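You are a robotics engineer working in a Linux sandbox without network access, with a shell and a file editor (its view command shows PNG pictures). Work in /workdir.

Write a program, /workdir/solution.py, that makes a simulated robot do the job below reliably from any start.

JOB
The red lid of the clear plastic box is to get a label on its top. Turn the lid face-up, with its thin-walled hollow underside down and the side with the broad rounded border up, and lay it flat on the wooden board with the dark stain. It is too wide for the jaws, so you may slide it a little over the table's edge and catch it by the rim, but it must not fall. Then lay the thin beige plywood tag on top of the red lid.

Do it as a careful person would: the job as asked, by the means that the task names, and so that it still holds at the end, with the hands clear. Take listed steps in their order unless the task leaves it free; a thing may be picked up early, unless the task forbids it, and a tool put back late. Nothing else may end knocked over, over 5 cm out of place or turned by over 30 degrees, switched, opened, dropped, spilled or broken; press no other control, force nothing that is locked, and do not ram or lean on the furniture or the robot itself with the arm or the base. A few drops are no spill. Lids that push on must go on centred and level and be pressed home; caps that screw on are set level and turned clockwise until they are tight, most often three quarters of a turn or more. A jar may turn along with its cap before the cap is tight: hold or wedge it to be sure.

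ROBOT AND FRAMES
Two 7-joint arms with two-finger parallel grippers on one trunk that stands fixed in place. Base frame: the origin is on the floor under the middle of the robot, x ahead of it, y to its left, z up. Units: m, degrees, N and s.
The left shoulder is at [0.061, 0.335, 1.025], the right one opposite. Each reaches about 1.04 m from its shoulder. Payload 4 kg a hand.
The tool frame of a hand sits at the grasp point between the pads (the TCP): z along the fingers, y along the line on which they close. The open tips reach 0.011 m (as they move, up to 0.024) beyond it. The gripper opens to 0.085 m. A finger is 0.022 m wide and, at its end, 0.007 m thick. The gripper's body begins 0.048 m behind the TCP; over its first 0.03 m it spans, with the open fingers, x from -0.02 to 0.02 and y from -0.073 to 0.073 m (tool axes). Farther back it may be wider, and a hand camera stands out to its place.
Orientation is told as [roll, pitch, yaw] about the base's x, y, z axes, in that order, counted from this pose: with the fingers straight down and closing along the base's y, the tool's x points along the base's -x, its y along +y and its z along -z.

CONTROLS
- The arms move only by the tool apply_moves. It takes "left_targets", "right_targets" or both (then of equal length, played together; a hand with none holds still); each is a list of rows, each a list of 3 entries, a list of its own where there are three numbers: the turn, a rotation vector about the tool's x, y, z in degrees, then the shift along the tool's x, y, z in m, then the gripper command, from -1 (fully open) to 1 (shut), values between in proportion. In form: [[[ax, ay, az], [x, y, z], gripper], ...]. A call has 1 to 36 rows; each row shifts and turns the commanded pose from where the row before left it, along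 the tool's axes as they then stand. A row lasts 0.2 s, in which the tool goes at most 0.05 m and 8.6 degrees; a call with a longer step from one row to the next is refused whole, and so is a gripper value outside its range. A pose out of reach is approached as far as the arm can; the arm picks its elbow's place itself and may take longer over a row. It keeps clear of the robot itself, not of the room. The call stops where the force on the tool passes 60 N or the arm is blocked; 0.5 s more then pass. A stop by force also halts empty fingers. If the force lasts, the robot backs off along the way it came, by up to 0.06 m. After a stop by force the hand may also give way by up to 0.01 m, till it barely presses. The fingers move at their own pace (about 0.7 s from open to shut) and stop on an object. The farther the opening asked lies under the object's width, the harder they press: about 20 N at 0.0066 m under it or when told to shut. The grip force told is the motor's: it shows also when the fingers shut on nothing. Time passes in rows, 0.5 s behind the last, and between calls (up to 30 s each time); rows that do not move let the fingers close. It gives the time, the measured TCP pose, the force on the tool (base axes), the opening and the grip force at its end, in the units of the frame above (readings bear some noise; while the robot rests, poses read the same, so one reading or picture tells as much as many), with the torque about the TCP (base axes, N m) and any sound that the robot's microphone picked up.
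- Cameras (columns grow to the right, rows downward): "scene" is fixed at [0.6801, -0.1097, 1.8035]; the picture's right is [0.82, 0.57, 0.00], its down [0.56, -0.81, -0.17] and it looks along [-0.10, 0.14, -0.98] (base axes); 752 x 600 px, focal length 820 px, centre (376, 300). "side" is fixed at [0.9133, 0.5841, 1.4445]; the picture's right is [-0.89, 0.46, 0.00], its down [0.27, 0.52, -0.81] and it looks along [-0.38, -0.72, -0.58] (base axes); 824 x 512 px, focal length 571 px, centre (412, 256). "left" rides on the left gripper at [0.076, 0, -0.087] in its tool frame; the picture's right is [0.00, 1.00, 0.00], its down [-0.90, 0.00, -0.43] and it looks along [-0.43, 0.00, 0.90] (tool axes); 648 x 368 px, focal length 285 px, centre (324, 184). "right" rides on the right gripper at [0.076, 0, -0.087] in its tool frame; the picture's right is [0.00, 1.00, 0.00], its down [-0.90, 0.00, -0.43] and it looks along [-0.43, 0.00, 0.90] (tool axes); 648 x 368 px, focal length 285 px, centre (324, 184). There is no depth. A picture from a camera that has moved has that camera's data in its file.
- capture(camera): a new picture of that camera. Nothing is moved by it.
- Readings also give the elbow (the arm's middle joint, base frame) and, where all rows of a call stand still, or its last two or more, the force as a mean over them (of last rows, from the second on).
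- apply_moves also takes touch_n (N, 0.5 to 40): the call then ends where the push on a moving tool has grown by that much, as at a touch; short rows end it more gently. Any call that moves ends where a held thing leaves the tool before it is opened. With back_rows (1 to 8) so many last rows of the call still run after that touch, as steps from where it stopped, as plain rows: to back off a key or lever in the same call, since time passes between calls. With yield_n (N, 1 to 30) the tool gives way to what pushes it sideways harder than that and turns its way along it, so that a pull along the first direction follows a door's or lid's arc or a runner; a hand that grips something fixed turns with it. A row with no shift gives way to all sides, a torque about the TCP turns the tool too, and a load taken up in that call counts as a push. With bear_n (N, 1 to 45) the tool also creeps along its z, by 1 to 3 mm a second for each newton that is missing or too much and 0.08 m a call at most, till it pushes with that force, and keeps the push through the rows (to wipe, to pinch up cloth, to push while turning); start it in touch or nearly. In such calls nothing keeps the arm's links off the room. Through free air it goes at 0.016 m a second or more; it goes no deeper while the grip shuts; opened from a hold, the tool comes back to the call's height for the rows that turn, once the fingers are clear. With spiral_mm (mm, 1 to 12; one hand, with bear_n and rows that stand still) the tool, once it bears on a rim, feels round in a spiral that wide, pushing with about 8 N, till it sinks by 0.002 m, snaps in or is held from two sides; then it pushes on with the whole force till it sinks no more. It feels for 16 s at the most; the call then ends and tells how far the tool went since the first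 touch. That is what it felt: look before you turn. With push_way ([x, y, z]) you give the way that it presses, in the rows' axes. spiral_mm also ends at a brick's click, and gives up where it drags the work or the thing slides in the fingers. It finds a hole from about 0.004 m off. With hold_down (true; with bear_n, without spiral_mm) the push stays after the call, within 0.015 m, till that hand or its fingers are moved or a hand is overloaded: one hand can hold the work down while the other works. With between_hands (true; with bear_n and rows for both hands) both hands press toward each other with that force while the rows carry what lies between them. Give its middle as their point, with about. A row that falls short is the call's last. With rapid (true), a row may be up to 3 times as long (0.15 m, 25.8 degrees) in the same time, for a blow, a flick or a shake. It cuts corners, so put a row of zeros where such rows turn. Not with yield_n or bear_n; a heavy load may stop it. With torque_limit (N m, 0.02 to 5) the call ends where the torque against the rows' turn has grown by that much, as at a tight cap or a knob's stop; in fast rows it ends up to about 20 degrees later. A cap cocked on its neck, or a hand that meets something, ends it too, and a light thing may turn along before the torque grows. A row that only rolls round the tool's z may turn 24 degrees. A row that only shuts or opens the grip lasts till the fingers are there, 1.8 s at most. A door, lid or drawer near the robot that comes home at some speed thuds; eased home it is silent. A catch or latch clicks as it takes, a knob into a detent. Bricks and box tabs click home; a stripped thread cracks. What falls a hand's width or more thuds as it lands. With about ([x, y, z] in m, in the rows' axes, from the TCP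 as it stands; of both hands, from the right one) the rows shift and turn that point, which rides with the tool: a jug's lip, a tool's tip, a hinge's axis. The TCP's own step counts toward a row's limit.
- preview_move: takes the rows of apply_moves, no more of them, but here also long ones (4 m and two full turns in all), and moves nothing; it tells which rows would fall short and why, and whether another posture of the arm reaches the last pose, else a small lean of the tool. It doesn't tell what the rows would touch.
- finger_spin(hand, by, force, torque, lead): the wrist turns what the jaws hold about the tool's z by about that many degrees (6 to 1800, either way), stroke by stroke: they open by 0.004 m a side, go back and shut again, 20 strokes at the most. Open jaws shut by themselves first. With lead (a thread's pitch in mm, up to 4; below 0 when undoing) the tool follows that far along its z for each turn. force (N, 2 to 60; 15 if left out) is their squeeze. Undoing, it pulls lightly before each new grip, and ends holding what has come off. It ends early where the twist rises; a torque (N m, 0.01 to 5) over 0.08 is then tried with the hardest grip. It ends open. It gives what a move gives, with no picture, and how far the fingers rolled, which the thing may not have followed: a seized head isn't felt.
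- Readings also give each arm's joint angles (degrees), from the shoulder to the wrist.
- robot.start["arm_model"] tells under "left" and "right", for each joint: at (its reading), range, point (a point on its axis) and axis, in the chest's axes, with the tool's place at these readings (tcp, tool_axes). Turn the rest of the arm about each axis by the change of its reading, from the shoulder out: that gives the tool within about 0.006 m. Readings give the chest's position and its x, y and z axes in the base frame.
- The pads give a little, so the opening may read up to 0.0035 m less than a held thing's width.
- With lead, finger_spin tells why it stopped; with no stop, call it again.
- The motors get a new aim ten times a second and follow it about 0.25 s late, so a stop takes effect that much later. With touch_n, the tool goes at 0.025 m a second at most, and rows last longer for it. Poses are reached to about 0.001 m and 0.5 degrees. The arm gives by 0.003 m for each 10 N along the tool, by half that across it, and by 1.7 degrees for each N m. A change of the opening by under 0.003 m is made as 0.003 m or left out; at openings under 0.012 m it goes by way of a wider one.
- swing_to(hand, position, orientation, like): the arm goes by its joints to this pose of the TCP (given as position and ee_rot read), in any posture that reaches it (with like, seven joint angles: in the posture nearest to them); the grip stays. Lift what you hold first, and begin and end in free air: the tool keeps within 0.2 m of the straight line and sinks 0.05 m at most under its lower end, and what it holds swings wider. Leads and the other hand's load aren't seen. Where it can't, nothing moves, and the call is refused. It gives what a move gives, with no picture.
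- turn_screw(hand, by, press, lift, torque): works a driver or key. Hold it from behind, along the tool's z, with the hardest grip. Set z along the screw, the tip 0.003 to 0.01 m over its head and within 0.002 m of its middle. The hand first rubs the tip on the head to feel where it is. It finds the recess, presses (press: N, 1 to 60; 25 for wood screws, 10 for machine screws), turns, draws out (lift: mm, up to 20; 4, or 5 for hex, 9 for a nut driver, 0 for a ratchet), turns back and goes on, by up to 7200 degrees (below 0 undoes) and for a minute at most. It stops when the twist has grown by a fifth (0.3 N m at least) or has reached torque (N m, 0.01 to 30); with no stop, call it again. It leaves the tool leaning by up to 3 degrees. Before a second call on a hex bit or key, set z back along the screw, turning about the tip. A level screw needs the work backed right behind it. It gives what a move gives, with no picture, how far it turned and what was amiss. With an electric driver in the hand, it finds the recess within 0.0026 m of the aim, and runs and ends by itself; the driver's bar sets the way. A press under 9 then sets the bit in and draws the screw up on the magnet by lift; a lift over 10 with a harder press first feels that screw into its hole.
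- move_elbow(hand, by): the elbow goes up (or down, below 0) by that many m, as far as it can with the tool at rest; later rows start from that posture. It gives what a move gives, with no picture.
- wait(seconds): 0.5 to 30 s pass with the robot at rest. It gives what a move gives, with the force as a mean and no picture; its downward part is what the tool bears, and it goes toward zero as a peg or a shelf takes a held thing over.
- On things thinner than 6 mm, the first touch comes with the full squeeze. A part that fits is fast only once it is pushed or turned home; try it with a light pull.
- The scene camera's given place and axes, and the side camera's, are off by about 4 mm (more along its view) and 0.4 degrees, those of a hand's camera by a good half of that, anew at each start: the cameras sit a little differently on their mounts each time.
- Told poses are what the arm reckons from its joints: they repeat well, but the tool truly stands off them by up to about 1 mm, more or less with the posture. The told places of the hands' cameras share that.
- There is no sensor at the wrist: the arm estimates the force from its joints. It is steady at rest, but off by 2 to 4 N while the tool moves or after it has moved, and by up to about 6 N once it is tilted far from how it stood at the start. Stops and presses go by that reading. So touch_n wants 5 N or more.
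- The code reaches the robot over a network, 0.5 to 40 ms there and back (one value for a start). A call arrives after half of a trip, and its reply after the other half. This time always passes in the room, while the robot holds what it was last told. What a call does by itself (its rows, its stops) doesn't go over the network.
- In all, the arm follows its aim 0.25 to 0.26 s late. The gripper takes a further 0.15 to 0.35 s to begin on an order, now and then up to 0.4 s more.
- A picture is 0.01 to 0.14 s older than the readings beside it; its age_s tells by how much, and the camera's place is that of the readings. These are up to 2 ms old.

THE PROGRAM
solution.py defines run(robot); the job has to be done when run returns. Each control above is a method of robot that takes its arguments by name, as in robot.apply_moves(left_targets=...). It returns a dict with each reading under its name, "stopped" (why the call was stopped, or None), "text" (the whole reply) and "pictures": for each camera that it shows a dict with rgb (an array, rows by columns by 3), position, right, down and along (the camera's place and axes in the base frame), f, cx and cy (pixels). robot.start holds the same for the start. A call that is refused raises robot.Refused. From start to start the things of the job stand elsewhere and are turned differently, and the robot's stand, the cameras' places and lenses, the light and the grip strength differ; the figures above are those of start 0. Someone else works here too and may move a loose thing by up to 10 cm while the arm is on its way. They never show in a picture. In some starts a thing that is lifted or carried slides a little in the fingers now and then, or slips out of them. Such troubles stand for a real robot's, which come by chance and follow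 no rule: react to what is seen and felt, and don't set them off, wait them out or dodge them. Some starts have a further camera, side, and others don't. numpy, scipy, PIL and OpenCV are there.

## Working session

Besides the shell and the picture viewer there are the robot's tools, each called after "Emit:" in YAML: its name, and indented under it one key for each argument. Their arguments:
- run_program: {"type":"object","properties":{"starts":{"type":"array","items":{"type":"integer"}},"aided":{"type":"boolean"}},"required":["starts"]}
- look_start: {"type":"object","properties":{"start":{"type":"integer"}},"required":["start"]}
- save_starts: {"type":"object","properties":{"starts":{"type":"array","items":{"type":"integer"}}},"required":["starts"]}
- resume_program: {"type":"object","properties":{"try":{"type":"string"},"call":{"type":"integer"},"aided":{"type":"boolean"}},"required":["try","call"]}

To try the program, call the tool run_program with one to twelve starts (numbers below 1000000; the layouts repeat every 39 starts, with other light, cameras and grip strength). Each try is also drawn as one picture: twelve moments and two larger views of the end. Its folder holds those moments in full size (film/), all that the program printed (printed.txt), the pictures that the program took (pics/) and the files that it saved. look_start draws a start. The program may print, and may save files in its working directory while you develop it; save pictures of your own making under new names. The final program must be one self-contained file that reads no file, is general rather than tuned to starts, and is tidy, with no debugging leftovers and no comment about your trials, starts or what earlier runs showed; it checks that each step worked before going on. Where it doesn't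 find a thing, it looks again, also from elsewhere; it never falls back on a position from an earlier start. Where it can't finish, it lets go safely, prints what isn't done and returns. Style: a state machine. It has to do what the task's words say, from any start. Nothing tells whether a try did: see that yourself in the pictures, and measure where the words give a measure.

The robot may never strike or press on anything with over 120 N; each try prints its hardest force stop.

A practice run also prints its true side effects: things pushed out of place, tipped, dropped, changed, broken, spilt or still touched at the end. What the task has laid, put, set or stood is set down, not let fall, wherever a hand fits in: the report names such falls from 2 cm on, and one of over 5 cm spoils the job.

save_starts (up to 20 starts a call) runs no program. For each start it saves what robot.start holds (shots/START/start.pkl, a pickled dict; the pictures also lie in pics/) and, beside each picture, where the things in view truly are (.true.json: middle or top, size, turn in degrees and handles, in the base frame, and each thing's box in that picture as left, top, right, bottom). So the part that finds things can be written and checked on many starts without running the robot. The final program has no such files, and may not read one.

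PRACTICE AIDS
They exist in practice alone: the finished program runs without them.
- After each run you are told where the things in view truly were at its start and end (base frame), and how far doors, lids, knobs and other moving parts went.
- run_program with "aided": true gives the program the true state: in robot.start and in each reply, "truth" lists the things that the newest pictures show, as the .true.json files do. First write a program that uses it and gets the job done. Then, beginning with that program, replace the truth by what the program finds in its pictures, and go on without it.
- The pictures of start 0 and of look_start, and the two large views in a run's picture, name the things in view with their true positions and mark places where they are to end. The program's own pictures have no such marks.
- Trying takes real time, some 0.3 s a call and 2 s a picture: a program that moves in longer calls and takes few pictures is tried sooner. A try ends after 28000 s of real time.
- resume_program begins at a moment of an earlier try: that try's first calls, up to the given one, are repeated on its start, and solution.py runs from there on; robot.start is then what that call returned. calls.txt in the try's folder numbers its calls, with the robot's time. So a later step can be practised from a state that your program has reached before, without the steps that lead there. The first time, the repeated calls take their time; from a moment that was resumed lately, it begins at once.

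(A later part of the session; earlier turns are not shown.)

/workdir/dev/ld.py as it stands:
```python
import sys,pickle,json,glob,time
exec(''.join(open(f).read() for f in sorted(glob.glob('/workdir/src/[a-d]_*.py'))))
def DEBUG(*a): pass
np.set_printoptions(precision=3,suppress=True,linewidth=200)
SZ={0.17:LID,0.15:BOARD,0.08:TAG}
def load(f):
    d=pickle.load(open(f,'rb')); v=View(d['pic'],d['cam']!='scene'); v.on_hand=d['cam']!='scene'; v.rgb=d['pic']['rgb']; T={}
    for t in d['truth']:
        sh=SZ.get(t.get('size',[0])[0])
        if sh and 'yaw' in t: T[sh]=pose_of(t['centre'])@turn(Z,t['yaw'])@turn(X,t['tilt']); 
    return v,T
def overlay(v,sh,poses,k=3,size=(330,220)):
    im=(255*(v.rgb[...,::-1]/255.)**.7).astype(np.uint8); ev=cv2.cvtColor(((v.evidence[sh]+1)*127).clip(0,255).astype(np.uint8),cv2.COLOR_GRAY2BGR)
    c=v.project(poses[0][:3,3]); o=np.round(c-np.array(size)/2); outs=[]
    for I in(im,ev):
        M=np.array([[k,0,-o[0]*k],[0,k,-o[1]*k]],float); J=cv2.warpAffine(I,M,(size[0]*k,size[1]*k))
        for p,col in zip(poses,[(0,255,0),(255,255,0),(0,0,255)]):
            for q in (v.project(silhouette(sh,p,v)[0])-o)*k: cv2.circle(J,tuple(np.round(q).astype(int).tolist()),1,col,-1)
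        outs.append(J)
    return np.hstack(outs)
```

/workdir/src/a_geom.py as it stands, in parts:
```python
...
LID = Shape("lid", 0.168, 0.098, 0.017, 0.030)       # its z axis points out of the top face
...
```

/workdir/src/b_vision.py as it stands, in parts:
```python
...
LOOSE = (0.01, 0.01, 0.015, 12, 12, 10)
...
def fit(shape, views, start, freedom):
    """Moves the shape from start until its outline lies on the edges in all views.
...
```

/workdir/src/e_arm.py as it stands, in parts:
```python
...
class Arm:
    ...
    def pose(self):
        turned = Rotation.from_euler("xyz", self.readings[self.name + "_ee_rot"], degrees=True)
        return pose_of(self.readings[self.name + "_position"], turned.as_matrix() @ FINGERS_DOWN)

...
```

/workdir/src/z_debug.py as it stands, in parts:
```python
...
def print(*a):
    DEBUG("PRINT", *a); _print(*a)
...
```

```bash
cd /workdir; cat > dev/t8.py <<'E'
exec(open('dev/ld.py').read())
R=[]
for i,k,sz in((12,4,(220,140)),(13,5.5,(160,102)),(11,8.8,(100,64))):
    v,T=load('runs/014_start2/cap%03d.pkl'%i); g=fit(LID,[v],T[LID],(.02,.02,1e-4,.01,.01,3)); h=fit(LID,[v],T[LID],LOOSE)
    v.aim_error=lambda p:1e-3
    g=fit(LID,[v],T[LID],(.02,.02,1e-4,.01,.01,3))
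    print(T[LID][:3,3],h.pose[:3,2],v.position)
    im=overlay(v,LID,[g.pose],k=int(k),size=(880//int(k),520//int(k))); R.append(cv2.resize(im,(1760,520)))
cv2.imwrite('v/a.jpg',np.vstack(R))
E
python dev/t8.py
```

```text
[0.508 0.163 0.782] [0.066 0.03  0.997] [0.479 0.143 1.037]
[0.508 0.163 0.782] [ 0.001 -0.072  0.997] [0.573 0.028 1.156]
[0.508 0.163 0.782] [ 0.086 -0.009  0.996] [ 0.423 -0.339  1.217]
```

View /workdir/v/a.jpg

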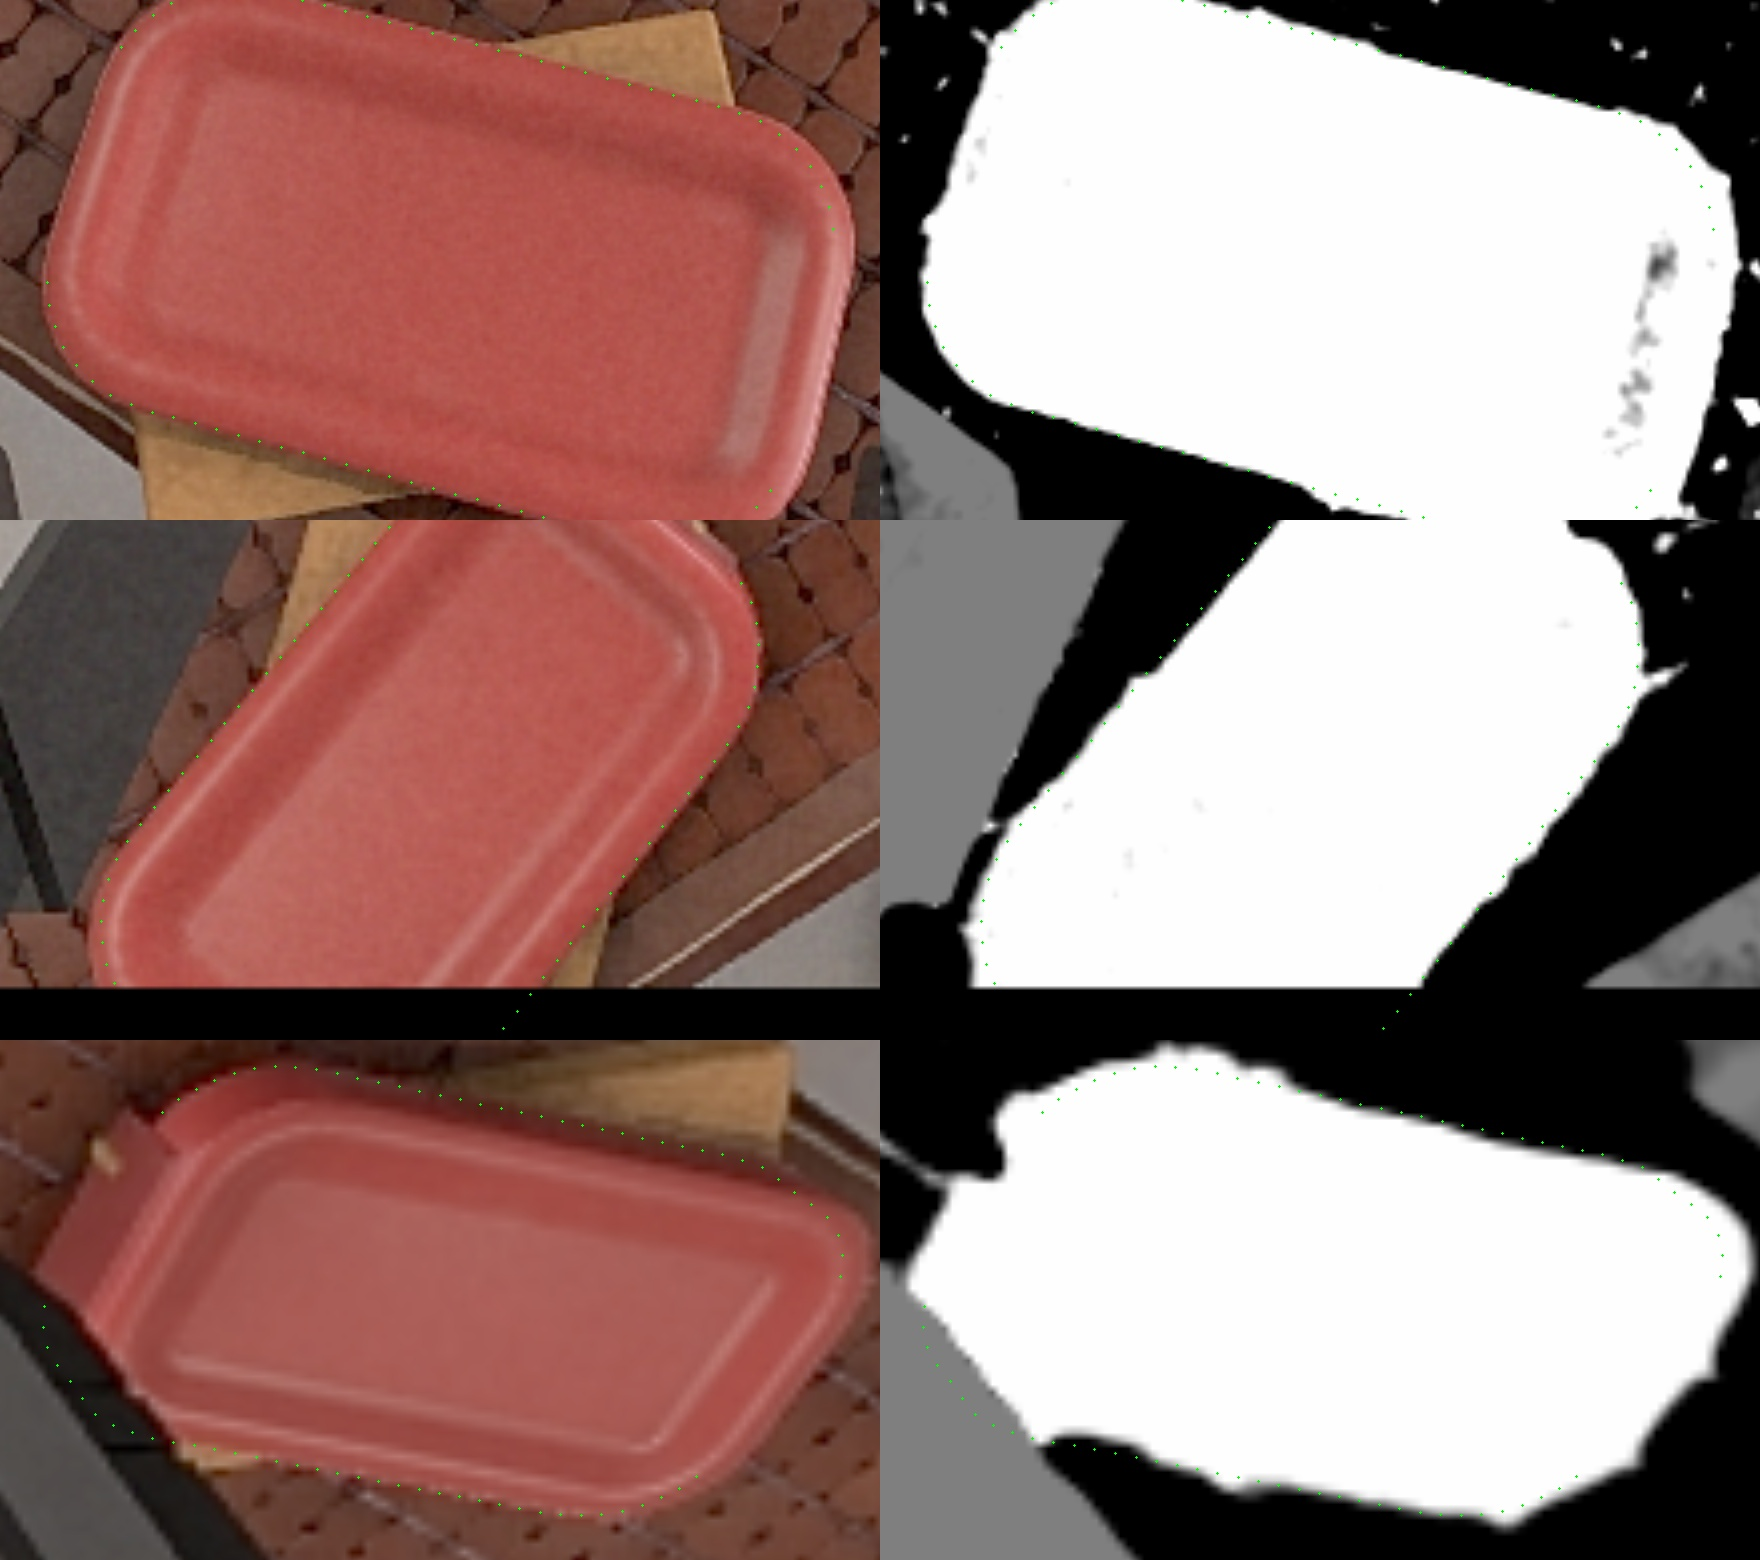

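```bash
cd /workdir; wc -l src/*.py; cat build.sh; cat src/a_geom.py src/b_vision.py
```

```text
  116 src/a_geom.py
  219 src/b_vision.py
  221 src/c_plan.py
  169 src/d_routes.py
  130 src/e_arm.py
  455 src/f_job.py
   31 src/z_debug.py
 1341 total
cd /workdir; cat src/[a-f]_*.py src/z_debug.py $1 > solution.py; python -c "import solution"
"""Turn the red lid face-up, lay it on the stained board and lay the plywood tag on it.

One hand lifts the lid by its thin wall and passes it to the other, which turns it over and
sets it down. The tag is then pinched by its edges and laid into the lid's recess.

Poses are 4 x 4 matrices in the base frame; lengths are in metres, angles in degrees.
"""
import math
from collections import Counter
from dataclasses import dataclass
from enum import Enum, auto
from itertools import product

import cv2
import numpy as np
from scipy.spatial.transform import Rotation

# ------------------------------------------------------------------ geometry

X, Y, Z = np.eye(3)
TABLE = 0.76
FINGERS_DOWN = np.diag([-1.0, 1.0, -1.0])


def unit(vector):
    return np.asarray(vector, float) / (np.linalg.norm(vector) + 1e-12)


def pose_of(position=(0, 0, 0), axes=np.eye(3)):
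    pose = np.eye(4)
    pose[:3, :3], pose[:3, 3] = axes, position
    return pose


def turn(axis, degrees):
    return pose_of(axes=cv2.Rodrigues(unit(axis) * math.radians(degrees))[0])


def shifted(pose, offset):
    return pose_of(pose[:3, 3] + offset, pose[:3, :3])


def frame(position, z, y):
    """The pose whose z axis is z and whose y axis is as near to y as can be."""
    z = unit(z)
    y = unit(y - z * (y @ z))
    return pose_of(position, np.column_stack([np.cross(y, z), y, z]))


def transform(pose, points):
    return np.asarray(points) @ pose[:3, :3].T + pose[:3, 3]


def level(vector):
    return unit([vector[0], vector[1], 0.0])


def heading_of(vector):
    return math.degrees(math.atan2(vector[1], vector[0]))


def tilt_of(pose):
    """How far a flat thing is from lying level, whichever face is up."""
    return math.degrees(math.acos(min(1.0, abs(pose[2, 2]))))


def gap(a, b):
    """The distance and the angle between two poses."""
    angle = Rotation.from_matrix(a[:3, :3].T @ b[:3, :3]).magnitude()
    return np.linalg.norm(a[:3, 3] - b[:3, 3]), math.degrees(angle)


def near(a, b, distance, degrees):
    apart, angle = gap(a, b)
    return apart < distance and angle < degrees


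@dataclass(frozen=True)
class Shape:
    """An upright block with rounded corners; x is its long axis, the origin its middle."""
    name: str
    length: float
    width: float
    height: float
    corner: float

    def outline(self, z=0.0, grow=0.0):
        points = []
        for quarter, (sx, sy) in enumerate([(1, 1), (-1, 1), (-1, -1), (1, -1)]):
            for angle in np.radians(90 * quarter + np.linspace(0, 90, 7)):
                radius = self.corner + max(grow, -self.corner)
                points.append([sx * (self.length / 2 + grow - radius) + radius * math.cos(angle),
                               sy * (self.width / 2 + grow - radius) + radius * math.sin(angle), z])
        return np.array(points)

    def distance(self, pose, points):
        """Signed distance of points from the block standing at pose."""
        local = np.abs((points - pose[:3, 3]) @ pose[:3, :3])
        side = local[..., :2] - [self.length / 2 - self.corner, self.width / 2 - self.corner]
        side = np.linalg.norm(np.maximum(side, 0), axis=-1) + np.minimum(side.max(-1), 0) - self.corner
        above = local[..., 2] - self.height / 2
        return np.hypot(np.maximum(side, 0), np.maximum(above, 0)) + np.minimum(np.maximum(side, above), 0)

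    def resting(self, x, y, yaw, floor=TABLE):
        return pose_of([x, y, floor + self.height / 2]) @ turn(Z, yaw)


LID = Shape("lid", 0.168, 0.098, 0.017, 0.030)       # its z axis points out of the top face
BOARD = Shape("board", 0.150, 0.100, 0.014, 0.001)
TAG = Shape("tag", 0.080, 0.050, 0.003, 0.001)
BOX = Shape("box", 0.162, 0.090, 0.061, 0.025)
JAR = Shape("jar", 0.100, 0.100, 0.180, 0.050)
LID_WALL = 0.0027
LID_HOLLOW = 0.010
LID_RECESS = 0.0037


# ------------------------------------------------------------------ vision

RINGS = [(-0.0085, 0), (0.0055, 0), (0.0085, -0.003)]
MAP_CELL = 0.0025
WORK_AREA = (0.33, 1.08, -0.70, 0.70)
FLAT = (0.01, 0.01, 0.001, 0.3, 0.3, 10)
LOOSE = (0.01, 0.01, 0.015, 12, 12, 10)
IN_HAND = (0.004, 0.004, 0.003, 4, 4, 5)


def ramp(values, low, high):
    return np.clip((values - low) / (high - low), 0, 1)


class View:
    """One picture, with evidence per pixel: 1 shows the thing, -1 does not, 0 may hide it."""

    def __init__(self, picture, on_hand):
        self.position = np.array(picture["position"])
        self.axes = np.array([picture["right"], picture["down"], picture["along"]])
        self.focal = picture["f"]
        self.centre = np.array([picture["cx"], picture["cy"]]) - 0.5
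        self.mounting_error = (0.002, 0.004) if on_hand else (0.004, 0.007)
        red, green, blue = cv2.split(cv2.GaussianBlur(picture["rgb"].astype(np.float32), (0, 0), 1.0))
        self.brightness, sharp_green, _ = cv2.split(picture["rgb"].astype(np.float32))
        self.contrast = {LID: self.brightness - 1.5 * sharp_green, BOARD: sharp_green, TAG: sharp_green}
        hue = (green - blue) / np.maximum(red - blue, 1)
        saturation = (red - blue) / np.maximum(red, 1)
        coloured = ramp(saturation, 0.12, 0.22) * ramp(red - blue, 7, 14)
        lid = ramp(hue, 0.15, 0.09) * ramp(hue, -0.25, -0.12)
        wood = ramp(hue, 0.29, 0.37) * ramp(hue, 0.95, 0.8)
        pale = wood * ramp(green / np.maximum(red, 1), 0.66, 0.73)
        strong = ramp(saturation, 0.2, 0.3)
        self.mat = coloured * (1 - wood) * (1 - lid)
        self.evidence = {
            LID: coloured * (2 * lid - 1),
            BOARD: coloured * (1 - lid) * (wood * (2 - 0.7 * pale) - 1) * np.maximum(strong, 1 - wood),
            TAG: coloured * (wood * (1.2 + 0.8 * pale) - 1) * np.maximum(strong, 1 - wood),
            JAR: 2 * pale * ramp(saturation, 0.3, 0.4) - 1,
            BOX: ramp(saturation, 0.35, 0.22) * ramp(red, 45, 70) - strong * coloured,
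        }

    def project(self, points):
        local = (points - self.position) @ self.axes.T
        depth = local[..., 2:]
        return np.where(depth > 0.02, self.centre + self.focal * local[..., :2] / np.maximum(depth, 0.02), -1e4)

    def aim_error(self, point):
        """By how many pixels the camera's mounting may displace the point."""
        offset, angle = self.mounting_error
        return self.focal * math.hypot(offset / np.linalg.norm(point - self.position), angle)

    def sample(self, image, pixels):
        places = pixels.reshape(-1, *pixels.shape[-2:]).astype(np.float32)
        return cv2.remap(image, places, None, cv2.INTER_LINEAR).reshape(pixels.shape[:-1])

    def hide(self, shape, pose, kinds):
        """Marks where a known thing stands, so that it is not taken for one of these kinds."""
        corners = np.vstack([shape.outline(z * shape.height / 2, 0.008) for z in (-1, 1)])
        pixels = self.project(transform(pose, corners))
        if pixels.min() > -1e4:
            for kind in kinds:
                cv2.fillConvexPoly(self.evidence[kind], cv2.convexHull(pixels.astype(np.int32)), 0)


def search(shape, views, height, area=WORK_AREA, count=3):
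    """The best (score, x, y, yaw) for the shape's outline on a level plane; 2 is a perfect score."""
    xs, ys = np.arange(area[0], area[1], MAP_CELL), np.arange(area[2], area[3], MAP_CELL)
    grid = np.stack([*np.meshgrid(xs, ys), np.full((len(ys), len(xs)), height)], -1)
    total, weight = 0, 0.02
    for view in views:
        pixels = view.project(grid)
        rays = grid - view.position
        steepness = (rays[..., 2] ** 2 / (rays ** 2).sum(-1)).astype(np.float32)
        evidence = view.sample(view.evidence[shape], pixels)
        total = total + steepness * evidence
        weight = weight + steepness * np.abs(evidence)
    chart = (total / weight).astype(np.float32)
    reach = int(math.hypot(shape.length, shape.width) / 2 / MAP_CELL) + 7
    offsets = np.arange(-reach, reach + 1) * MAP_CELL
    patch = np.stack([*np.meshgrid(offsets, offsets), np.zeros((len(offsets),) * 2)], -1)
    yaws = np.arange(0, 180, 7.5) if shape.length > shape.width else [0.0]
    scores = []
    for yaw in yaws:
        distance = Shape("", shape.length, shape.width, 1.0, shape.corner).distance(turn(Z, yaw), patch)
        inside = (distance < 0) * np.where(distance > -0.015, 1.0, 0.4)
        around = (distance > 0) & (distance < 0.012)
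        kernel = inside / inside.sum() - around / around.sum()
        scores.append(cv2.filter2D(chart, -1, kernel.astype(np.float32), borderType=cv2.BORDER_CONSTANT))
    best, best_yaw = np.max(scores, 0), np.argmax(scores, 0)
    found = []
    for _ in range(count):
        row, column = np.unravel_index(best.argmax(), best.shape)
        found.append((float(best[row, column]), xs[column], ys[row], yaws[best_yaw[row, column]]))
        cv2.circle(best, (int(column), int(row)), int(shape.width / 2 / MAP_CELL), -2, -1)
    return found


def silhouette(shape, pose, view):
    """Points spread over the shape's outline as seen, with their outward normals in the picture."""
    half = shape.height / 2
    rings = RINGS if shape is LID else [(-half, 0), (half, 0)]
    corners = np.vstack([shape.outline(z, grow) for z, grow in rings])
    pixels = view.project(transform(pose, corners))
    if pixels.min() <= -1e4:
        return np.zeros((0, 3)), np.zeros((0, 2))
    hull = cv2.convexHull(pixels.astype(np.float32), returnPoints=False).ravel()
    hull = np.append(hull, hull[0])
    edges = np.diff(pixels[hull], axis=0)
    lengths = np.linalg.norm(edges, axis=1) + 1e-9
    ends = np.cumsum(lengths)
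    along = (np.arange(96) + 0.5) / 96 * ends[-1]
    index = np.searchsorted(ends, along)
    share = ((ends[index] - along) / lengths[index])[:, None]
    points = corners[hull[index]] * share + corners[hull[index + 1]] * (1 - share)
    normals = edges[index][:, ::-1] * [1, -1] / lengths[index, None]
    if shape is LID:
        off_tabs = np.abs(points[:, 1]) > 0.027
        points, normals = points[off_tabs], normals[off_tabs]
    return transform(pose, points), normals


def find_edges(view, shape, pixels, normals, reach):
    """How far along each normal the thing's edge lies, whether there is one, and whether one could show."""
    band = 4
    steps = np.arange(-reach - band, reach + band) + 0.5
    profile = view.sample(view.evidence[shape], pixels[:, None] + normals[:, None] * steps[:, None])
    sums = np.pad(np.cumsum(profile, 1), ((0, 0), (1, 0)))
    drop = (2 * sums[:, band:-band] - sums[:, :-2 * band] - sums[:, 2 * band:]) / band
    rough = (drop - 0.3 * np.abs(np.arange(-reach, reach + 1)) / reach).argmax(1) - reach
    fine = np.arange(-4.5, 2.1, 0.5)
    line = pixels[:, None] + normals[:, None] * (rough[:, None] + fine)[..., None]
    contrast = sum(view.sample(view.contrast[shape], line + aside * normals[:, None, ::-1] * [1, -1]) for aside in (-1, 0, 1))
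    fall = contrast[:, :-3] - contrast[:, 3:]
    fall = np.maximum(fall - 0.6 * fall.max(1, keepdims=True), 0) + 1e-6
    offset = rough + fall @ (fine[:-3] + 0.75) / fall.sum(1)
    visible = np.abs(profile[:, reach:reach + 2 * band]).mean(1) > 0.6
    return offset, drop.max(1) > 1.15, visible


@dataclass
class Sighting:
    pose: np.ndarray
    support: float      # the share of the visible outline at which an edge was found
    seen: float         # the same share of the whole outline, in the view that shows most


def fit(shape, views, start, freedom):
    """Moves the shape from start until its outline lies on the edges in all views.

    freedom holds the expected errors of start: along x, y, z and about x, y, z (base axes).
    Each camera may be aimed a little off and may swell outlines, which is solved for as well.
    """
    flaws = [[view.aim_error(start[:3, 3])] * 2 + [0.7] for view in views]
    spread = np.concatenate([freedom[:3], np.radians(freedom[3:]), *flaws])
    state = np.zeros(len(spread))

    def posed(values):
        return pose_of(start[:3, 3] + values[:3], cv2.Rodrigues(values[3:6].copy())[0] @ start[:3, :3])

    for reach in (16, 16, 10, 10, 6, 6, 4, 4, 4):
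        pose = posed(state)
        normal_matrix, gradient = np.diag(spread ** -2.0), -state / spread ** 2
        matched, visible_count = [0], 1e-9
        for number, view in enumerate(views):
            points, normals = silhouette(shape, pose, view)
            if not len(points):
                continue
            aim, swell = slice(6 + 3 * number, 8 + 3 * number), 8 + 3 * number
            pixels = view.project(points)
            offset, found, visible = find_edges(view, shape, pixels + state[aim] + state[swell] * normals,
                                                normals, reach)
            slopes = np.stack([((view.project(points + 1e-4 * axis) - pixels) * normals).sum(1) / 1e-4
                               for axis in (X, Y, Z)], 1)
            jacobian = np.zeros((len(points), len(state)))
            jacobian[:, :3], jacobian[:, aim], jacobian[:, swell] = slopes, normals, 1
            jacobian[:, 3:6] = np.cross(points - pose[:3, 3], slopes)
            weights = 0.25 * found / (1 + (offset / (0.35 * reach)) ** 2) ** 2
            normal_matrix += jacobian.T @ (jacobian * weights[:, None])
            gradient += jacobian.T @ (weights * offset)
            matched.append((found & (np.abs(offset) < 2)).mean())
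            visible_count += (visible | found).mean()
        state += np.linalg.solve(normal_matrix, gradient)
    return Sighting(posed(state), sum(matched) / visible_count, max(matched))


def track(shape, views, pose, freedom=FLAT):
    """The thing's pose if it is still about where it was, else None."""
    sighting = fit(shape, views, pose, freedom)
    return sighting.pose if sighting.support > 0.5 and sighting.seen > 0.2 else None


def locate(shape, views, floor=TABLE, around=None):
    """The pose of the thing that looks most like the shape, or None. The lid may lie at a slant."""
    area = WORK_AREA if around is None else np.repeat(around[:2], 2) + [-0.22, 0.22, -0.22, 0.22]
    sightings = []
    for score, x, y, yaw in search(shape, views, floor + shape.height, area):
        if score < 0.8:
            continue
        start = shape.resting(x, y, yaw, floor)
        sightings.append(fit(shape, views, start, LOOSE if shape is LID else FLAT))
        if shape is LID and score > 1.0 and sightings[-1].support < 0.8:
            for axis, tilt in [(X, 40), (X, -40), (Y, 18), (Y, -18)]:
                sightings.append(fit(shape, views, shifted(start, 0.028 * Z) @ turn(axis, tilt), LOOSE))
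    best = max(sightings, key=lambda sighting: sighting.support + sighting.seen, default=None)
    DEBUG("locate", shape.name, [(round(g.support, 2), round(g.seen, 2)) for g in sightings])
    return best.pose if best and best.support > 0.5 and best.seen > 0.35 else None


def rim_contrast(view, lid):
    """How much the lid's edge shows as a thin bright line, as it does on the hollow side alone."""
    up = np.sign(lid[2, 2]) * LID.height / 2
    rings = [LID.outline(up, -inset) for inset in np.arange(-0.001, 0.0091, 0.0005)]
    points = np.array([np.linspace(ring, np.roll(ring, 1, 0), 8, axis=1).reshape(-1, 3) for ring in rings])
    points = points[:, np.abs(points[0, :, 1]) > 0.03]
    profile = np.log(view.sample(view.brightness, view.project(transform(lid, points))) + 10)
    return float(np.median((profile[:-5] - profile[5:]).max(0)))
```

```bash
cd /workdir; cat src/c_plan.py src/d_routes.py
```

```text
# ------------------------------------------------------------------ arm model and planning

SHOULDER = np.array([0.06, 0.33, 1.025])
UPPER_ARM, FOREARM, HAND = 0.4208, 0.3143, 0.3095
JOINT_LIMITS = np.array([[-175, 175], [-126, 126], [-175, 175], [14, 145], [-175, 175], [-117, 117], [-175, 175]])
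HAND_CAMERA = frame([0.076, 0, -0.087], [-0.43, 0, 0.90], np.array([-0.90, 0, -0.43]))
TRUNK = Shape("trunk", 0.26, 0.70, 1.15, 0.03)
FULL_OPENING = 0.085
FINGER_HALF_WIDTH = 0.011
FINGER_THICKNESS = 0.007
TRAVEL_HEIGHT = 1.04
PAD_BALLS = 8


def tip_reach(opening):
    """How far the fingertips reach beyond the TCP."""
    return 0.024 - 0.057 * (1 - math.sqrt(1 - ((opening / 2 - 0.006) / 0.057) ** 2))


def hand_balls(opening):
    """Balls (x, y, z, radius) that fill the hand, in the tool frame; the pads come first."""
    tip, half = tip_reach(opening), opening / 2
    balls = [(x, s * (half + 0.0035), tip - 0.004, 0.005) for s in (-1, 1) for x in (-0.007, 0, 0.007)]
    for y, z, radius in [(half + 0.006, tip - 0.02, 0.012), (half + 0.022, tip - 0.052, 0.016), (0.055, -0.063, 0.019)]:
        balls += [(0, -y, z, radius), (0, y, z, radius)]
    balls += [(0, 0, -0.075, 0.035), (0, 0, -HAND, 0.055)] + [(0, 0, z, 0.043) for z in (-0.115, -0.16, -0.21, -0.26)]
    balls += [(0.083, 0, -0.098, 0.024), (0.063, 0.025, -0.152, 0.027), (0.063, -0.025, -0.152, 0.027),
              (-0.04, 0, -0.1, 0.028)]
    return np.array(balls)


def place_balls(poses, balls):
    """Balls given in a moving frame, for each of that frame's poses."""
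    centres = balls[:, :3] @ np.swapaxes(poses[..., :3, :3], -1, -2) + poses[..., None, :3, 3]
    return np.concatenate([centres, np.broadcast_to(balls[:, 3:], centres.shape[:-1] + (1,))], -1)


def forward(side, joints):
    """Tool poses, Jacobians and balls along the forearm, for rows of joint angles."""
    cos, sin = np.cos(np.radians(joints)), np.sin(np.radians(joints))
    x, y, z = (np.tile(axis, (len(joints), 1)) for axis in (X, Y, Z))
    point = np.tile(SHOULDER * [1, side, 1], (len(joints), 1))
    axes, points = [], []
    for index, sense in enumerate([-side, 0, side, 0, side, 0, side]):
        c, s = cos[:, index:index + 1], sin[:, index:index + 1]
        if index == 2:
            point = point + 0.0118 * side * y + UPPER_ARM * z
        if index == 4:
            point = point - 0.0128 * side * y + FOREARM * z
        axes.append(sense * z if sense else y)
        points.append(point)
        if sense:
            x, y = c * x + sense * s * y, c * y - sense * s * x
        else:
            x, z = c * x - s * z, s * x + c * z
    poses = np.tile(np.eye(4), (len(joints), 1, 1))
    poses[:, :3] = np.stack([-x, -y, z, point + HAND * z], -1)
    axes, points = np.stack(axes, 1), np.stack(points, 1)
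    jacobians = np.concatenate([np.cross(axes, poses[:, None, :3, 3] - points), axes], 2).transpose(0, 2, 1)
    forearm = np.full((len(joints), 4, 4), 0.055)
    forearm[..., :3] = points[:, 3:4] + np.array([0, 0.25, 0.5, 0.75])[:, None] * (points[:, 4:5] - points[:, 3:4])
    return poses, jacobians, forearm


def reaches(side, pose):
    distance = np.linalg.norm(pose[:3, 3] - HAND * pose[:3, 2] - SHOULDER * [1, side, 1])
    return 0.26 < distance < UPPER_ARM + FOREARM - 0.01


def postures(side, pose):
    """Joint angles for a tool pose that is in reach: a few places of the elbow, both bends of the wrist."""
    def zyz(m):
        return math.atan2(m[1, 2], m[0, 2]), math.acos(np.clip(m[2, 2], -1, 1)), math.atan2(m[2, 1], -m[2, 0])

    span = pose[:3, 3] - HAND * pose[:3, 2] - SHOULDER * [1, side, 1]
    distance, ahead = np.linalg.norm(span), unit(span)
    up = unit(Z - ahead * ahead[2])
    lift = math.acos((UPPER_ARM ** 2 + distance ** 2 - FOREARM ** 2) / (2 * UPPER_ARM * distance))
    found = []
    for swivel in np.radians([-15, 15, 45]):
        outward = math.cos(swivel) * up + math.sin(swivel) * side * np.cross(up, ahead)
        upper = math.cos(lift) * ahead + math.sin(lift) * outward
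        fore = unit(span - UPPER_ARM * upper)
        hinge = np.cross(upper, fore)
        a, b, c = zyz(frame(Z, upper, hinge))
        d, e, f = zyz(frame(Z, fore, hinge)[:3, :3].T @ pose[:3, :3] * [-1, -1, 1])
        for flip, bend in ((0, e), (math.pi, -e)):
            angles = [-side * a, b, side * c, math.acos(upper @ fore), side * (d + flip), bend, side * (f + flip)]
            found.append((np.degrees(angles) + 180) % 360 - 180)
    return found


def joint_margin(joints):
    return np.minimum(joints - JOINT_LIMITS[:, 0], JOINT_LIMITS[:, 1] - joints).min(-1)


def follow(side, joints, goals):
    """The joint angles that the arm runs through on straight ways to the goals, for a batch of starts."""
    poses = forward(side, joints)[0]
    shifts = goals[:, :3, 3] - poses[:, :3, 3]
    turns = Rotation.from_matrix(goals[:, :3, :3] @ poses[:, :3, :3].transpose(0, 2, 1)).as_rotvec()
    count = 2 + int(max(np.linalg.norm(shifts, axis=1).max() / 0.025, np.linalg.norm(turns, axis=1).max() / 0.09))
    path = []
    for share in np.append(np.arange(1, count) / (count - 1), 1.0):
        now, jacobians, _ = forward(side, joints)
        aim = Rotation.from_rotvec(turns * share).as_matrix() @ poses[:, :3, :3]
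        error = np.concatenate([poses[:, :3, 3] + shifts * share - now[:, :3, 3],
                                np.cross(now[:, :3, :3], aim, axis=1).sum(2) / 2], 1)
        transposed = jacobians.transpose(0, 2, 1)
        step = transposed @ np.linalg.solve(jacobians @ transposed + 1e-5 * np.eye(6), error[..., None])
        joints = joints + np.degrees(step[..., 0])
        path.append(joints)
    return path


@dataclass
class Room:
    """What a hand has to keep clear of."""
    blocks: dict                # Shape: pose
    balls: np.ndarray           # the other arm
    opening: float
    touched: tuple = ()         # shapes that the pads and what they carry may touch

    def clearance(self, poses, forearm=None, load=None):
        """The least gap for each tool pose; load holds the balls of what is carried."""
        balls = place_balls(poses, hand_balls(self.opening))
        body = np.arange(balls.shape[1]) >= PAD_BALLS
        for extra, is_body in ((forearm, True), (load, False)):
            if extra is not None:
                balls, body = np.concatenate([balls, extra], 1), np.append(body, [is_body] * extra.shape[1])
        centres, radii = balls[..., :3], balls[..., 3]
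        gaps = np.where(body, centres[..., 2] - TABLE, 1.0)
        for shape, pose in self.blocks.items():
            gaps = np.minimum(gaps, np.where(body | (shape not in self.touched), shape.distance(pose, centres), 1.0))
        squares = (centres ** 2).sum(-1)[..., None] + (self.balls[:, :3] ** 2).sum(-1) - 2 * centres @ self.balls[:, :3].T
        gaps = np.minimum(gaps, (np.sqrt(np.abs(squares)) - self.balls[:, 3]).min(-1))
        return (gaps - radii).min(1)


@dataclass
class Route:
    """Tool poses that are passed in straight lines."""
    poses: list
    cost: float = 0.0
    held: np.ndarray = None     # the pose, in the tool frame, of a lid that is carried
    loaded_from: int = 0        # it is carried from this pose on
    joints: np.ndarray = None   # set by planning, where the arm has to swing to the route's start


def aloft(side, pose):
    """The pose raised to travel height, and drawn toward the shoulder where reach demands it."""
    pose = shifted(pose, max(0.0, TRAVEL_HEIGHT - pose[2, 3]) * Z)
    span = pose[:3, 3] - HAND * pose[:3, 2] - SHOULDER * [1, side, 1]
    allowed = math.sqrt(max(0.69 ** 2 - span[2] ** 2, 0.04))
    return shifted(pose, -level(span) * max(0.0, math.hypot(span[0], span[1]) - allowed))


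def rate(side, room, routes, starts, leads, via=None):
    """The penalty of each route for coming near joint limits and obstacles; infinite where it can't be run.

    The arm begins at the joint angles starts, which it swings to from via, and passes the poses leads first.
    """
    joints = np.array(starts)
    lid = np.column_stack([LID.outline(0, -0.008)[::3], np.full(10, 0.009)])
    load = None if routes[0].held is None else place_balls(np.array([route.held for route in routes]), lid)
    margin, clearance = np.full(len(routes), 90.0), np.ones(len(routes))

    def check(path, loaded, spare):
        for angles in path:
            poses, _, forearm = forward(side, angles)
            carried = None
            if loaded and load is not None:
                carried = np.concatenate([load[..., :3] @ poses[:, :3, :3].transpose(0, 2, 1) + poses[:, None, :3, 3],
                                          load[..., 3:]], -1)
            np.minimum(clearance, room.clearance(poses, forearm, carried) - spare, out=clearance)

    if via is not None:
        check([via + (joints - via) * share for share in np.linspace(0.1, 1, 10)], not routes[0].loaded_from, 0.03)
    goals = np.array([lead + route.poses for lead, route in zip(leads, routes)])
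    for index in range(goals.shape[1]):
        path = follow(side, joints, goals[:, index])
        joints = path[-1]
        margin = np.minimum(margin, joint_margin(np.array(path)).min(0))
        loaded = not routes[0].loaded_from or index - len(leads[0]) > routes[0].loaded_from
        check(path[:-1], loaded, 0.0)
    penalty = 2 * ramp(margin, 22, 5) ** 2 + 3 * ramp(clearance, 0.018, 0.002) ** 2
    return np.where((margin > 5) & (clearance > 0.002), penalty, np.inf)


def plan(side, joints, routes, room, direct=False):
    """The best of the routes, or None. Unless direct, the arm gets to its start by way of travel height."""
    routes = [route for route in routes if all(reaches(side, pose) for pose in route.poses)]
    if not routes:
        return None
    poses = np.array([route.poses for route in routes])
    gaps = room.clearance(poses.reshape(-1, 4, 4)).reshape(len(routes), -1).min(1)
    bounds = np.array([route.cost for route in routes]) + 3 * ramp(gaps, 0.018, 0.002) ** 2
    order = [index for index in np.argsort(bounds, kind="stable") if gaps[index] > 0.002][:480]
    raised = aloft(side, forward(side, joints[None])[0][0])
    raised_joints = follow(side, joints[None], raised[None])[-1]
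    best, lowest = None, np.inf
    for first in range(0, len(order), 40):
        if bounds[order[first]] + 0.25 > lowest:
            break
        batch = [routes[index] for index in order[first:first + 40]]
        leads = [[] if direct else [raised, aloft(side, route.poses[0])] for route in batch]
        options = [(route, None) for route in batch]
        penalties = rate(side, room, batch, [joints] * len(batch), leads)
        swings = [] if direct else [(route, angles, lead[1:]) for route, lead in zip(batch, leads)
                                    if reaches(side, lead[1]) for angles in postures(side, lead[1])
                                    if joint_margin(angles) > 8]
        if swings:
            options += [swing[:2] for swing in swings]
            penalties = np.append(penalties, 0.3 + rate(side, room, *zip(*swings), via=raised_joints))
        for (route, angles), penalty in zip(options, penalties):
            if route.cost + penalty < lowest:
                lowest = route.cost + penalty
                best = Route(route.poses, lowest, route.held, route.loaded_from, angles)
    return best


# ------------------------------------------------------------------ the routes of the job

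PINCH_OPENING = 0.030
TAKE_OPENING = 0.050
TAKE_DEPTH = 0.014
RELEASE_OPENING = 0.040
TAG_OPENING = 0.066
TAG_RELEASE_OPENING = 0.056
DRAG_OPENING = 0.020
RECESS_OPENING = 0.048
LEANS = (0, 10, -10, 20, -20, 30, -30, 40, -40, 48, -48, 56, -56)
PARK_JOINTS = np.array([4.0, 16.0, 0.0, 72.0, 0.0, 92.0, -152.0])


def direction(heading):
    return turn(Z, heading)[:3, 0]


def turned_about(pose, point, axis, degrees):
    return pose_of(point) @ turn(axis, degrees) @ pose_of(-np.asarray(point)) @ pose


def backed(pose, distance):
    return shifted(pose, -distance * pose[:3, 2])


def tips_at(point, down, closing, lean, opening):
    """The tool pose with the fingertips' lowest edge at point, leaning from down about the closing line."""
    pose = turn(closing, lean) @ frame([0, 0, 0], down, closing)
    edge = transform(pose, [FINGER_HALF_WIDTH * np.clip(5 * pose[:3, 0] @ down, -1, 1), 0, tip_reach(opening)])
    return shifted(pose, point - edge)


def look_routes(side, point, distance):
    """Poses whose camera looks steeply down at the point."""
    routes = []
    for swerve, slant, flip in product((0, 25, -25, 55, -55, 90, -90), (8, 20, 32, 44), (1, -1)):
        ahead = direction(heading_of(point - SHOULDER * [1, side, 1]) + swerve)
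        sight = turn(np.cross(Z, ahead), -slant)[:3, :3] @ -Z
        camera = frame(point - distance * sight, sight, flip * ahead)
        routes.append(Route([camera @ np.linalg.inv(HAND_CAMERA)], slant / 30 + abs(swerve) / 200))
    return routes


def meeting_pose(taker_side):
    """Where the lid changes hands: hollow side up, its x axis toward the hand that takes it."""
    return frame([0.60, 0.02 * taker_side, 0.91], -Z, direction(20 * taker_side) * taker_side)


def take_pose(lid, flip):
    """The grip across the lid's thickness, at the end to which its x axis points."""
    position = transform(lid, [LID.length / 2 - TAKE_DEPTH + tip_reach(LID.height), 0, 0])
    return frame(position, -lid[:3, 0], flip * lid[:3, 2])


def pinch_routes(lid, meeting):
    """Above the wall, at the wall, lifted, carried to the meeting, and clear of the lid again."""
    routes = []
    for yaw, (normal, size), flip, lean in product((0, 180), [(-X, LID.length), (Y, LID.width), (-Y, LID.width)],
                                                   (1, -1), LEANS):
        pose = lid @ turn(Z, yaw)
        foot = transform(pose, normal * (size - LID_WALL) / 2 + Z * (LID_HOLLOW - LID.height / 2))
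        grasp = tips_at(foot, pose[:3, 2], flip * pose[:3, :3] @ normal, lean, PINCH_OPENING)
        held = np.linalg.inv(grasp) @ pose
        passing = meeting @ np.linalg.inv(held)
        raised = shifted(grasp, 0.07 * Z + 0.04 * level(meeting[:3, 3] - lid[:3, 3]))
        poses = [backed(grasp, 0.06), grasp, shifted(grasp, 0.02 * Z), raised, passing,
                 shifted(passing, 0.03 * Z), shifted(passing, 0.13 * Z)]
        routes.append(Route(poses, abs(lean) / 35 + gap(grasp, passing)[1] / 200 + 0.8 * (size == LID.width), held, 3))
    return routes


def turn_routes(lid):
    """Before the lid's end, around it, and rolled over with the camera passing on top."""
    routes = []
    for flip in (1, -1):
        grip = take_pose(lid, flip)
        roll = 90 * np.sign(grip[2, 1])
        poses = [backed(grip, 0.06), grip, grip @ turn(Z, roll), grip @ turn(Z, 2 * roll)]
        routes.append(Route(poses, 0.0, np.linalg.inv(grip) @ lid, 1))
    return routes


def set_down_route(held, support, place, heading):
    """Above the support, the lid's far end on it, the near end lowered, the finger drawn out, and away.

    As it slides off the finger the lid moves forward a little, so it is set down that much short.
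    """
    ahead = direction(heading)
    across = np.cross(Z, ahead)
    middle = transform(place, Z * support.height / 2)
    flat = frame(middle + Z * LID.height / 2 - 0.005 * ahead, Z, -across)
    corners = transform(flat, LID.outline(-LID.height / 2 - 0.003))
    rim = np.linspace(corners, np.roll(corners, 1, 0), 40).reshape(-1, 3)
    pivot = middle + ahead * ((rim[support.distance(place, rim) < 0] - middle) @ ahead).max()
    hand = flat @ np.linalg.inv(held)
    seated = turned_about(hand, pivot, across, 18)
    lower = -np.sign(hand[2, 1])
    rest = transform(hand, [0, lower * LID.height / 2, tip_reach(LID.height) - TAKE_DEPTH])
    steep = turn(across, 40) @ hand
    pad = transform(steep, [0, lower * RELEASE_OPENING / 2, tip_reach(RELEASE_OPENING) - TAKE_DEPTH])
    low = shifted(steep, rest + 0.016 * Z - pad)
    poses = [shifted(seated, 0.05 * Z), seated, low, shifted(low, -0.03 * ahead), shifted(low, 0.1 * Z - 0.035 * ahead)]
    skew = abs((heading - heading_of(place[:3, 0]) + 90) % 180 - 90)
    return Route(poses, max((15 - skew) / 20, (skew - 15) / 75), held)


def set_down_routes(held, support, place):
    return [set_down_route(held, support, place, heading) for heading in range(-140, 141, 7)]


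def lowering_routes(held, place):
    """Above the place, what is held from above on it, and away; it may be turned on the way."""
    poses = [place @ turn(Z, yaw) @ np.linalg.inv(held) for yaw in range(0, 360, 30)]
    return [Route([shifted(pose, 0.06 * Z), pose, shifted(pose, 0.08 * Z)]) for pose in poses]


def recess_routes(lid, board):
    """Above the face-up lid's recess, in it, lifted, over the board, on it, and away."""
    routes = []
    for flip, lean, skew in product((1, -1), LEANS[:9], (20, -20, 45, -45, 70, -70, 90)):
        floor = transform(lid, Z * (LID.height / 2 - LID_RECESS))
        grasp = tips_at(floor, -lid[:3, 2], flip * lid[:3, 1], lean, RECESS_OPENING)
        held = np.linalg.inv(grasp) @ lid
        for half_turn in (0, 180):
            goal = LID.resting(*board[:2, 3], heading_of(board[:3, 0]) + skew + half_turn, TABLE + BOARD.height)
            laid = goal @ np.linalg.inv(held)
            carry = max(grasp[2, 3], laid[2, 3]) + 0.015
            poses = [backed(grasp, 0.08), grasp, shifted(grasp, (carry - grasp[2, 3]) * Z),
                     shifted(laid, (carry - laid[2, 3]) * Z), laid, backed(laid, 0.08)]
            routes.append(Route(poses, abs(lean) / 30 + gap(grasp, laid)[1] / 90 + abs(skew) / 150, held, 2))
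    return routes


def lay_routes(held, lid):
    """Over the lid's recess with the tag, down in it, and away; lengthwise the tag fits between the borders."""
    routes = []
    for skew, half_turn in product((0, 12, -12, 40, -40, 65, -65, 90), (0, 180)):
        goal = lid @ pose_of(Z * (LID.height / 2 - LID_RECESS + TAG.height / 2)) @ turn(Z, skew + half_turn)
        laid = goal @ np.linalg.inv(held)
        routes.append(Route([shifted(laid, 0.06 * Z), laid, shifted(laid, 0.08 * Z)], min(abs(skew) / 25, 1.8)))
    return routes


def tag_routes(tag, lid):
    """Above the tag, around its long edges, lifted, and on to the lid."""
    routes = []
    for flip, lean, along in product((1, -1), LEANS, (0, 0.018, -0.018)):
        foot = transform(tag, [along, 0, -TAG.height / 2])
        grasp = tips_at(foot, -Z, flip * tag[:3, 1], lean, TAG_OPENING)
        poses = [shifted(backed(grasp, 0.03), 0.04 * Z), grasp, shifted(backed(grasp, 0.04), 0.04 * Z)]
        for lay in lay_routes(np.linalg.inv(grasp) @ tag, lid):
            cost = lay.cost + (lean / 40) ** 2 + abs(along) * 40 + gap(grasp, lay.poses[1])[1] / 300
            routes.append(Route(poses + lay.poses, cost))
    return routes


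def drag_routes(side, tag, shift):
    """Above the tag, the fingertips on it, drawn along the table by shift, and lifted."""
    routes = []
    toward = heading_of(tag[:3, 3] - SHOULDER * [1, side, 1])
    for swerve, flip, lean, along in product((0, 20, -20, 45, -45), (1, -1), (15, 30, 42, 50, 58), (0, 0.02, -0.02)):
        across = direction(toward + swerve + 90)
        press = tips_at(transform(tag, [along, 0, TAG.height / 2]), -Z, flip * across, -flip * lean, DRAG_OPENING)
        poses = [shifted(backed(press, 0.03), 0.04 * Z), press, shifted(press, shift), shifted(press, shift + 0.06 * Z)]
        routes.append(Route(poses, (lean / 50) ** 2 + abs(along) * 25 + abs(swerve) / 200))
    return routes
```

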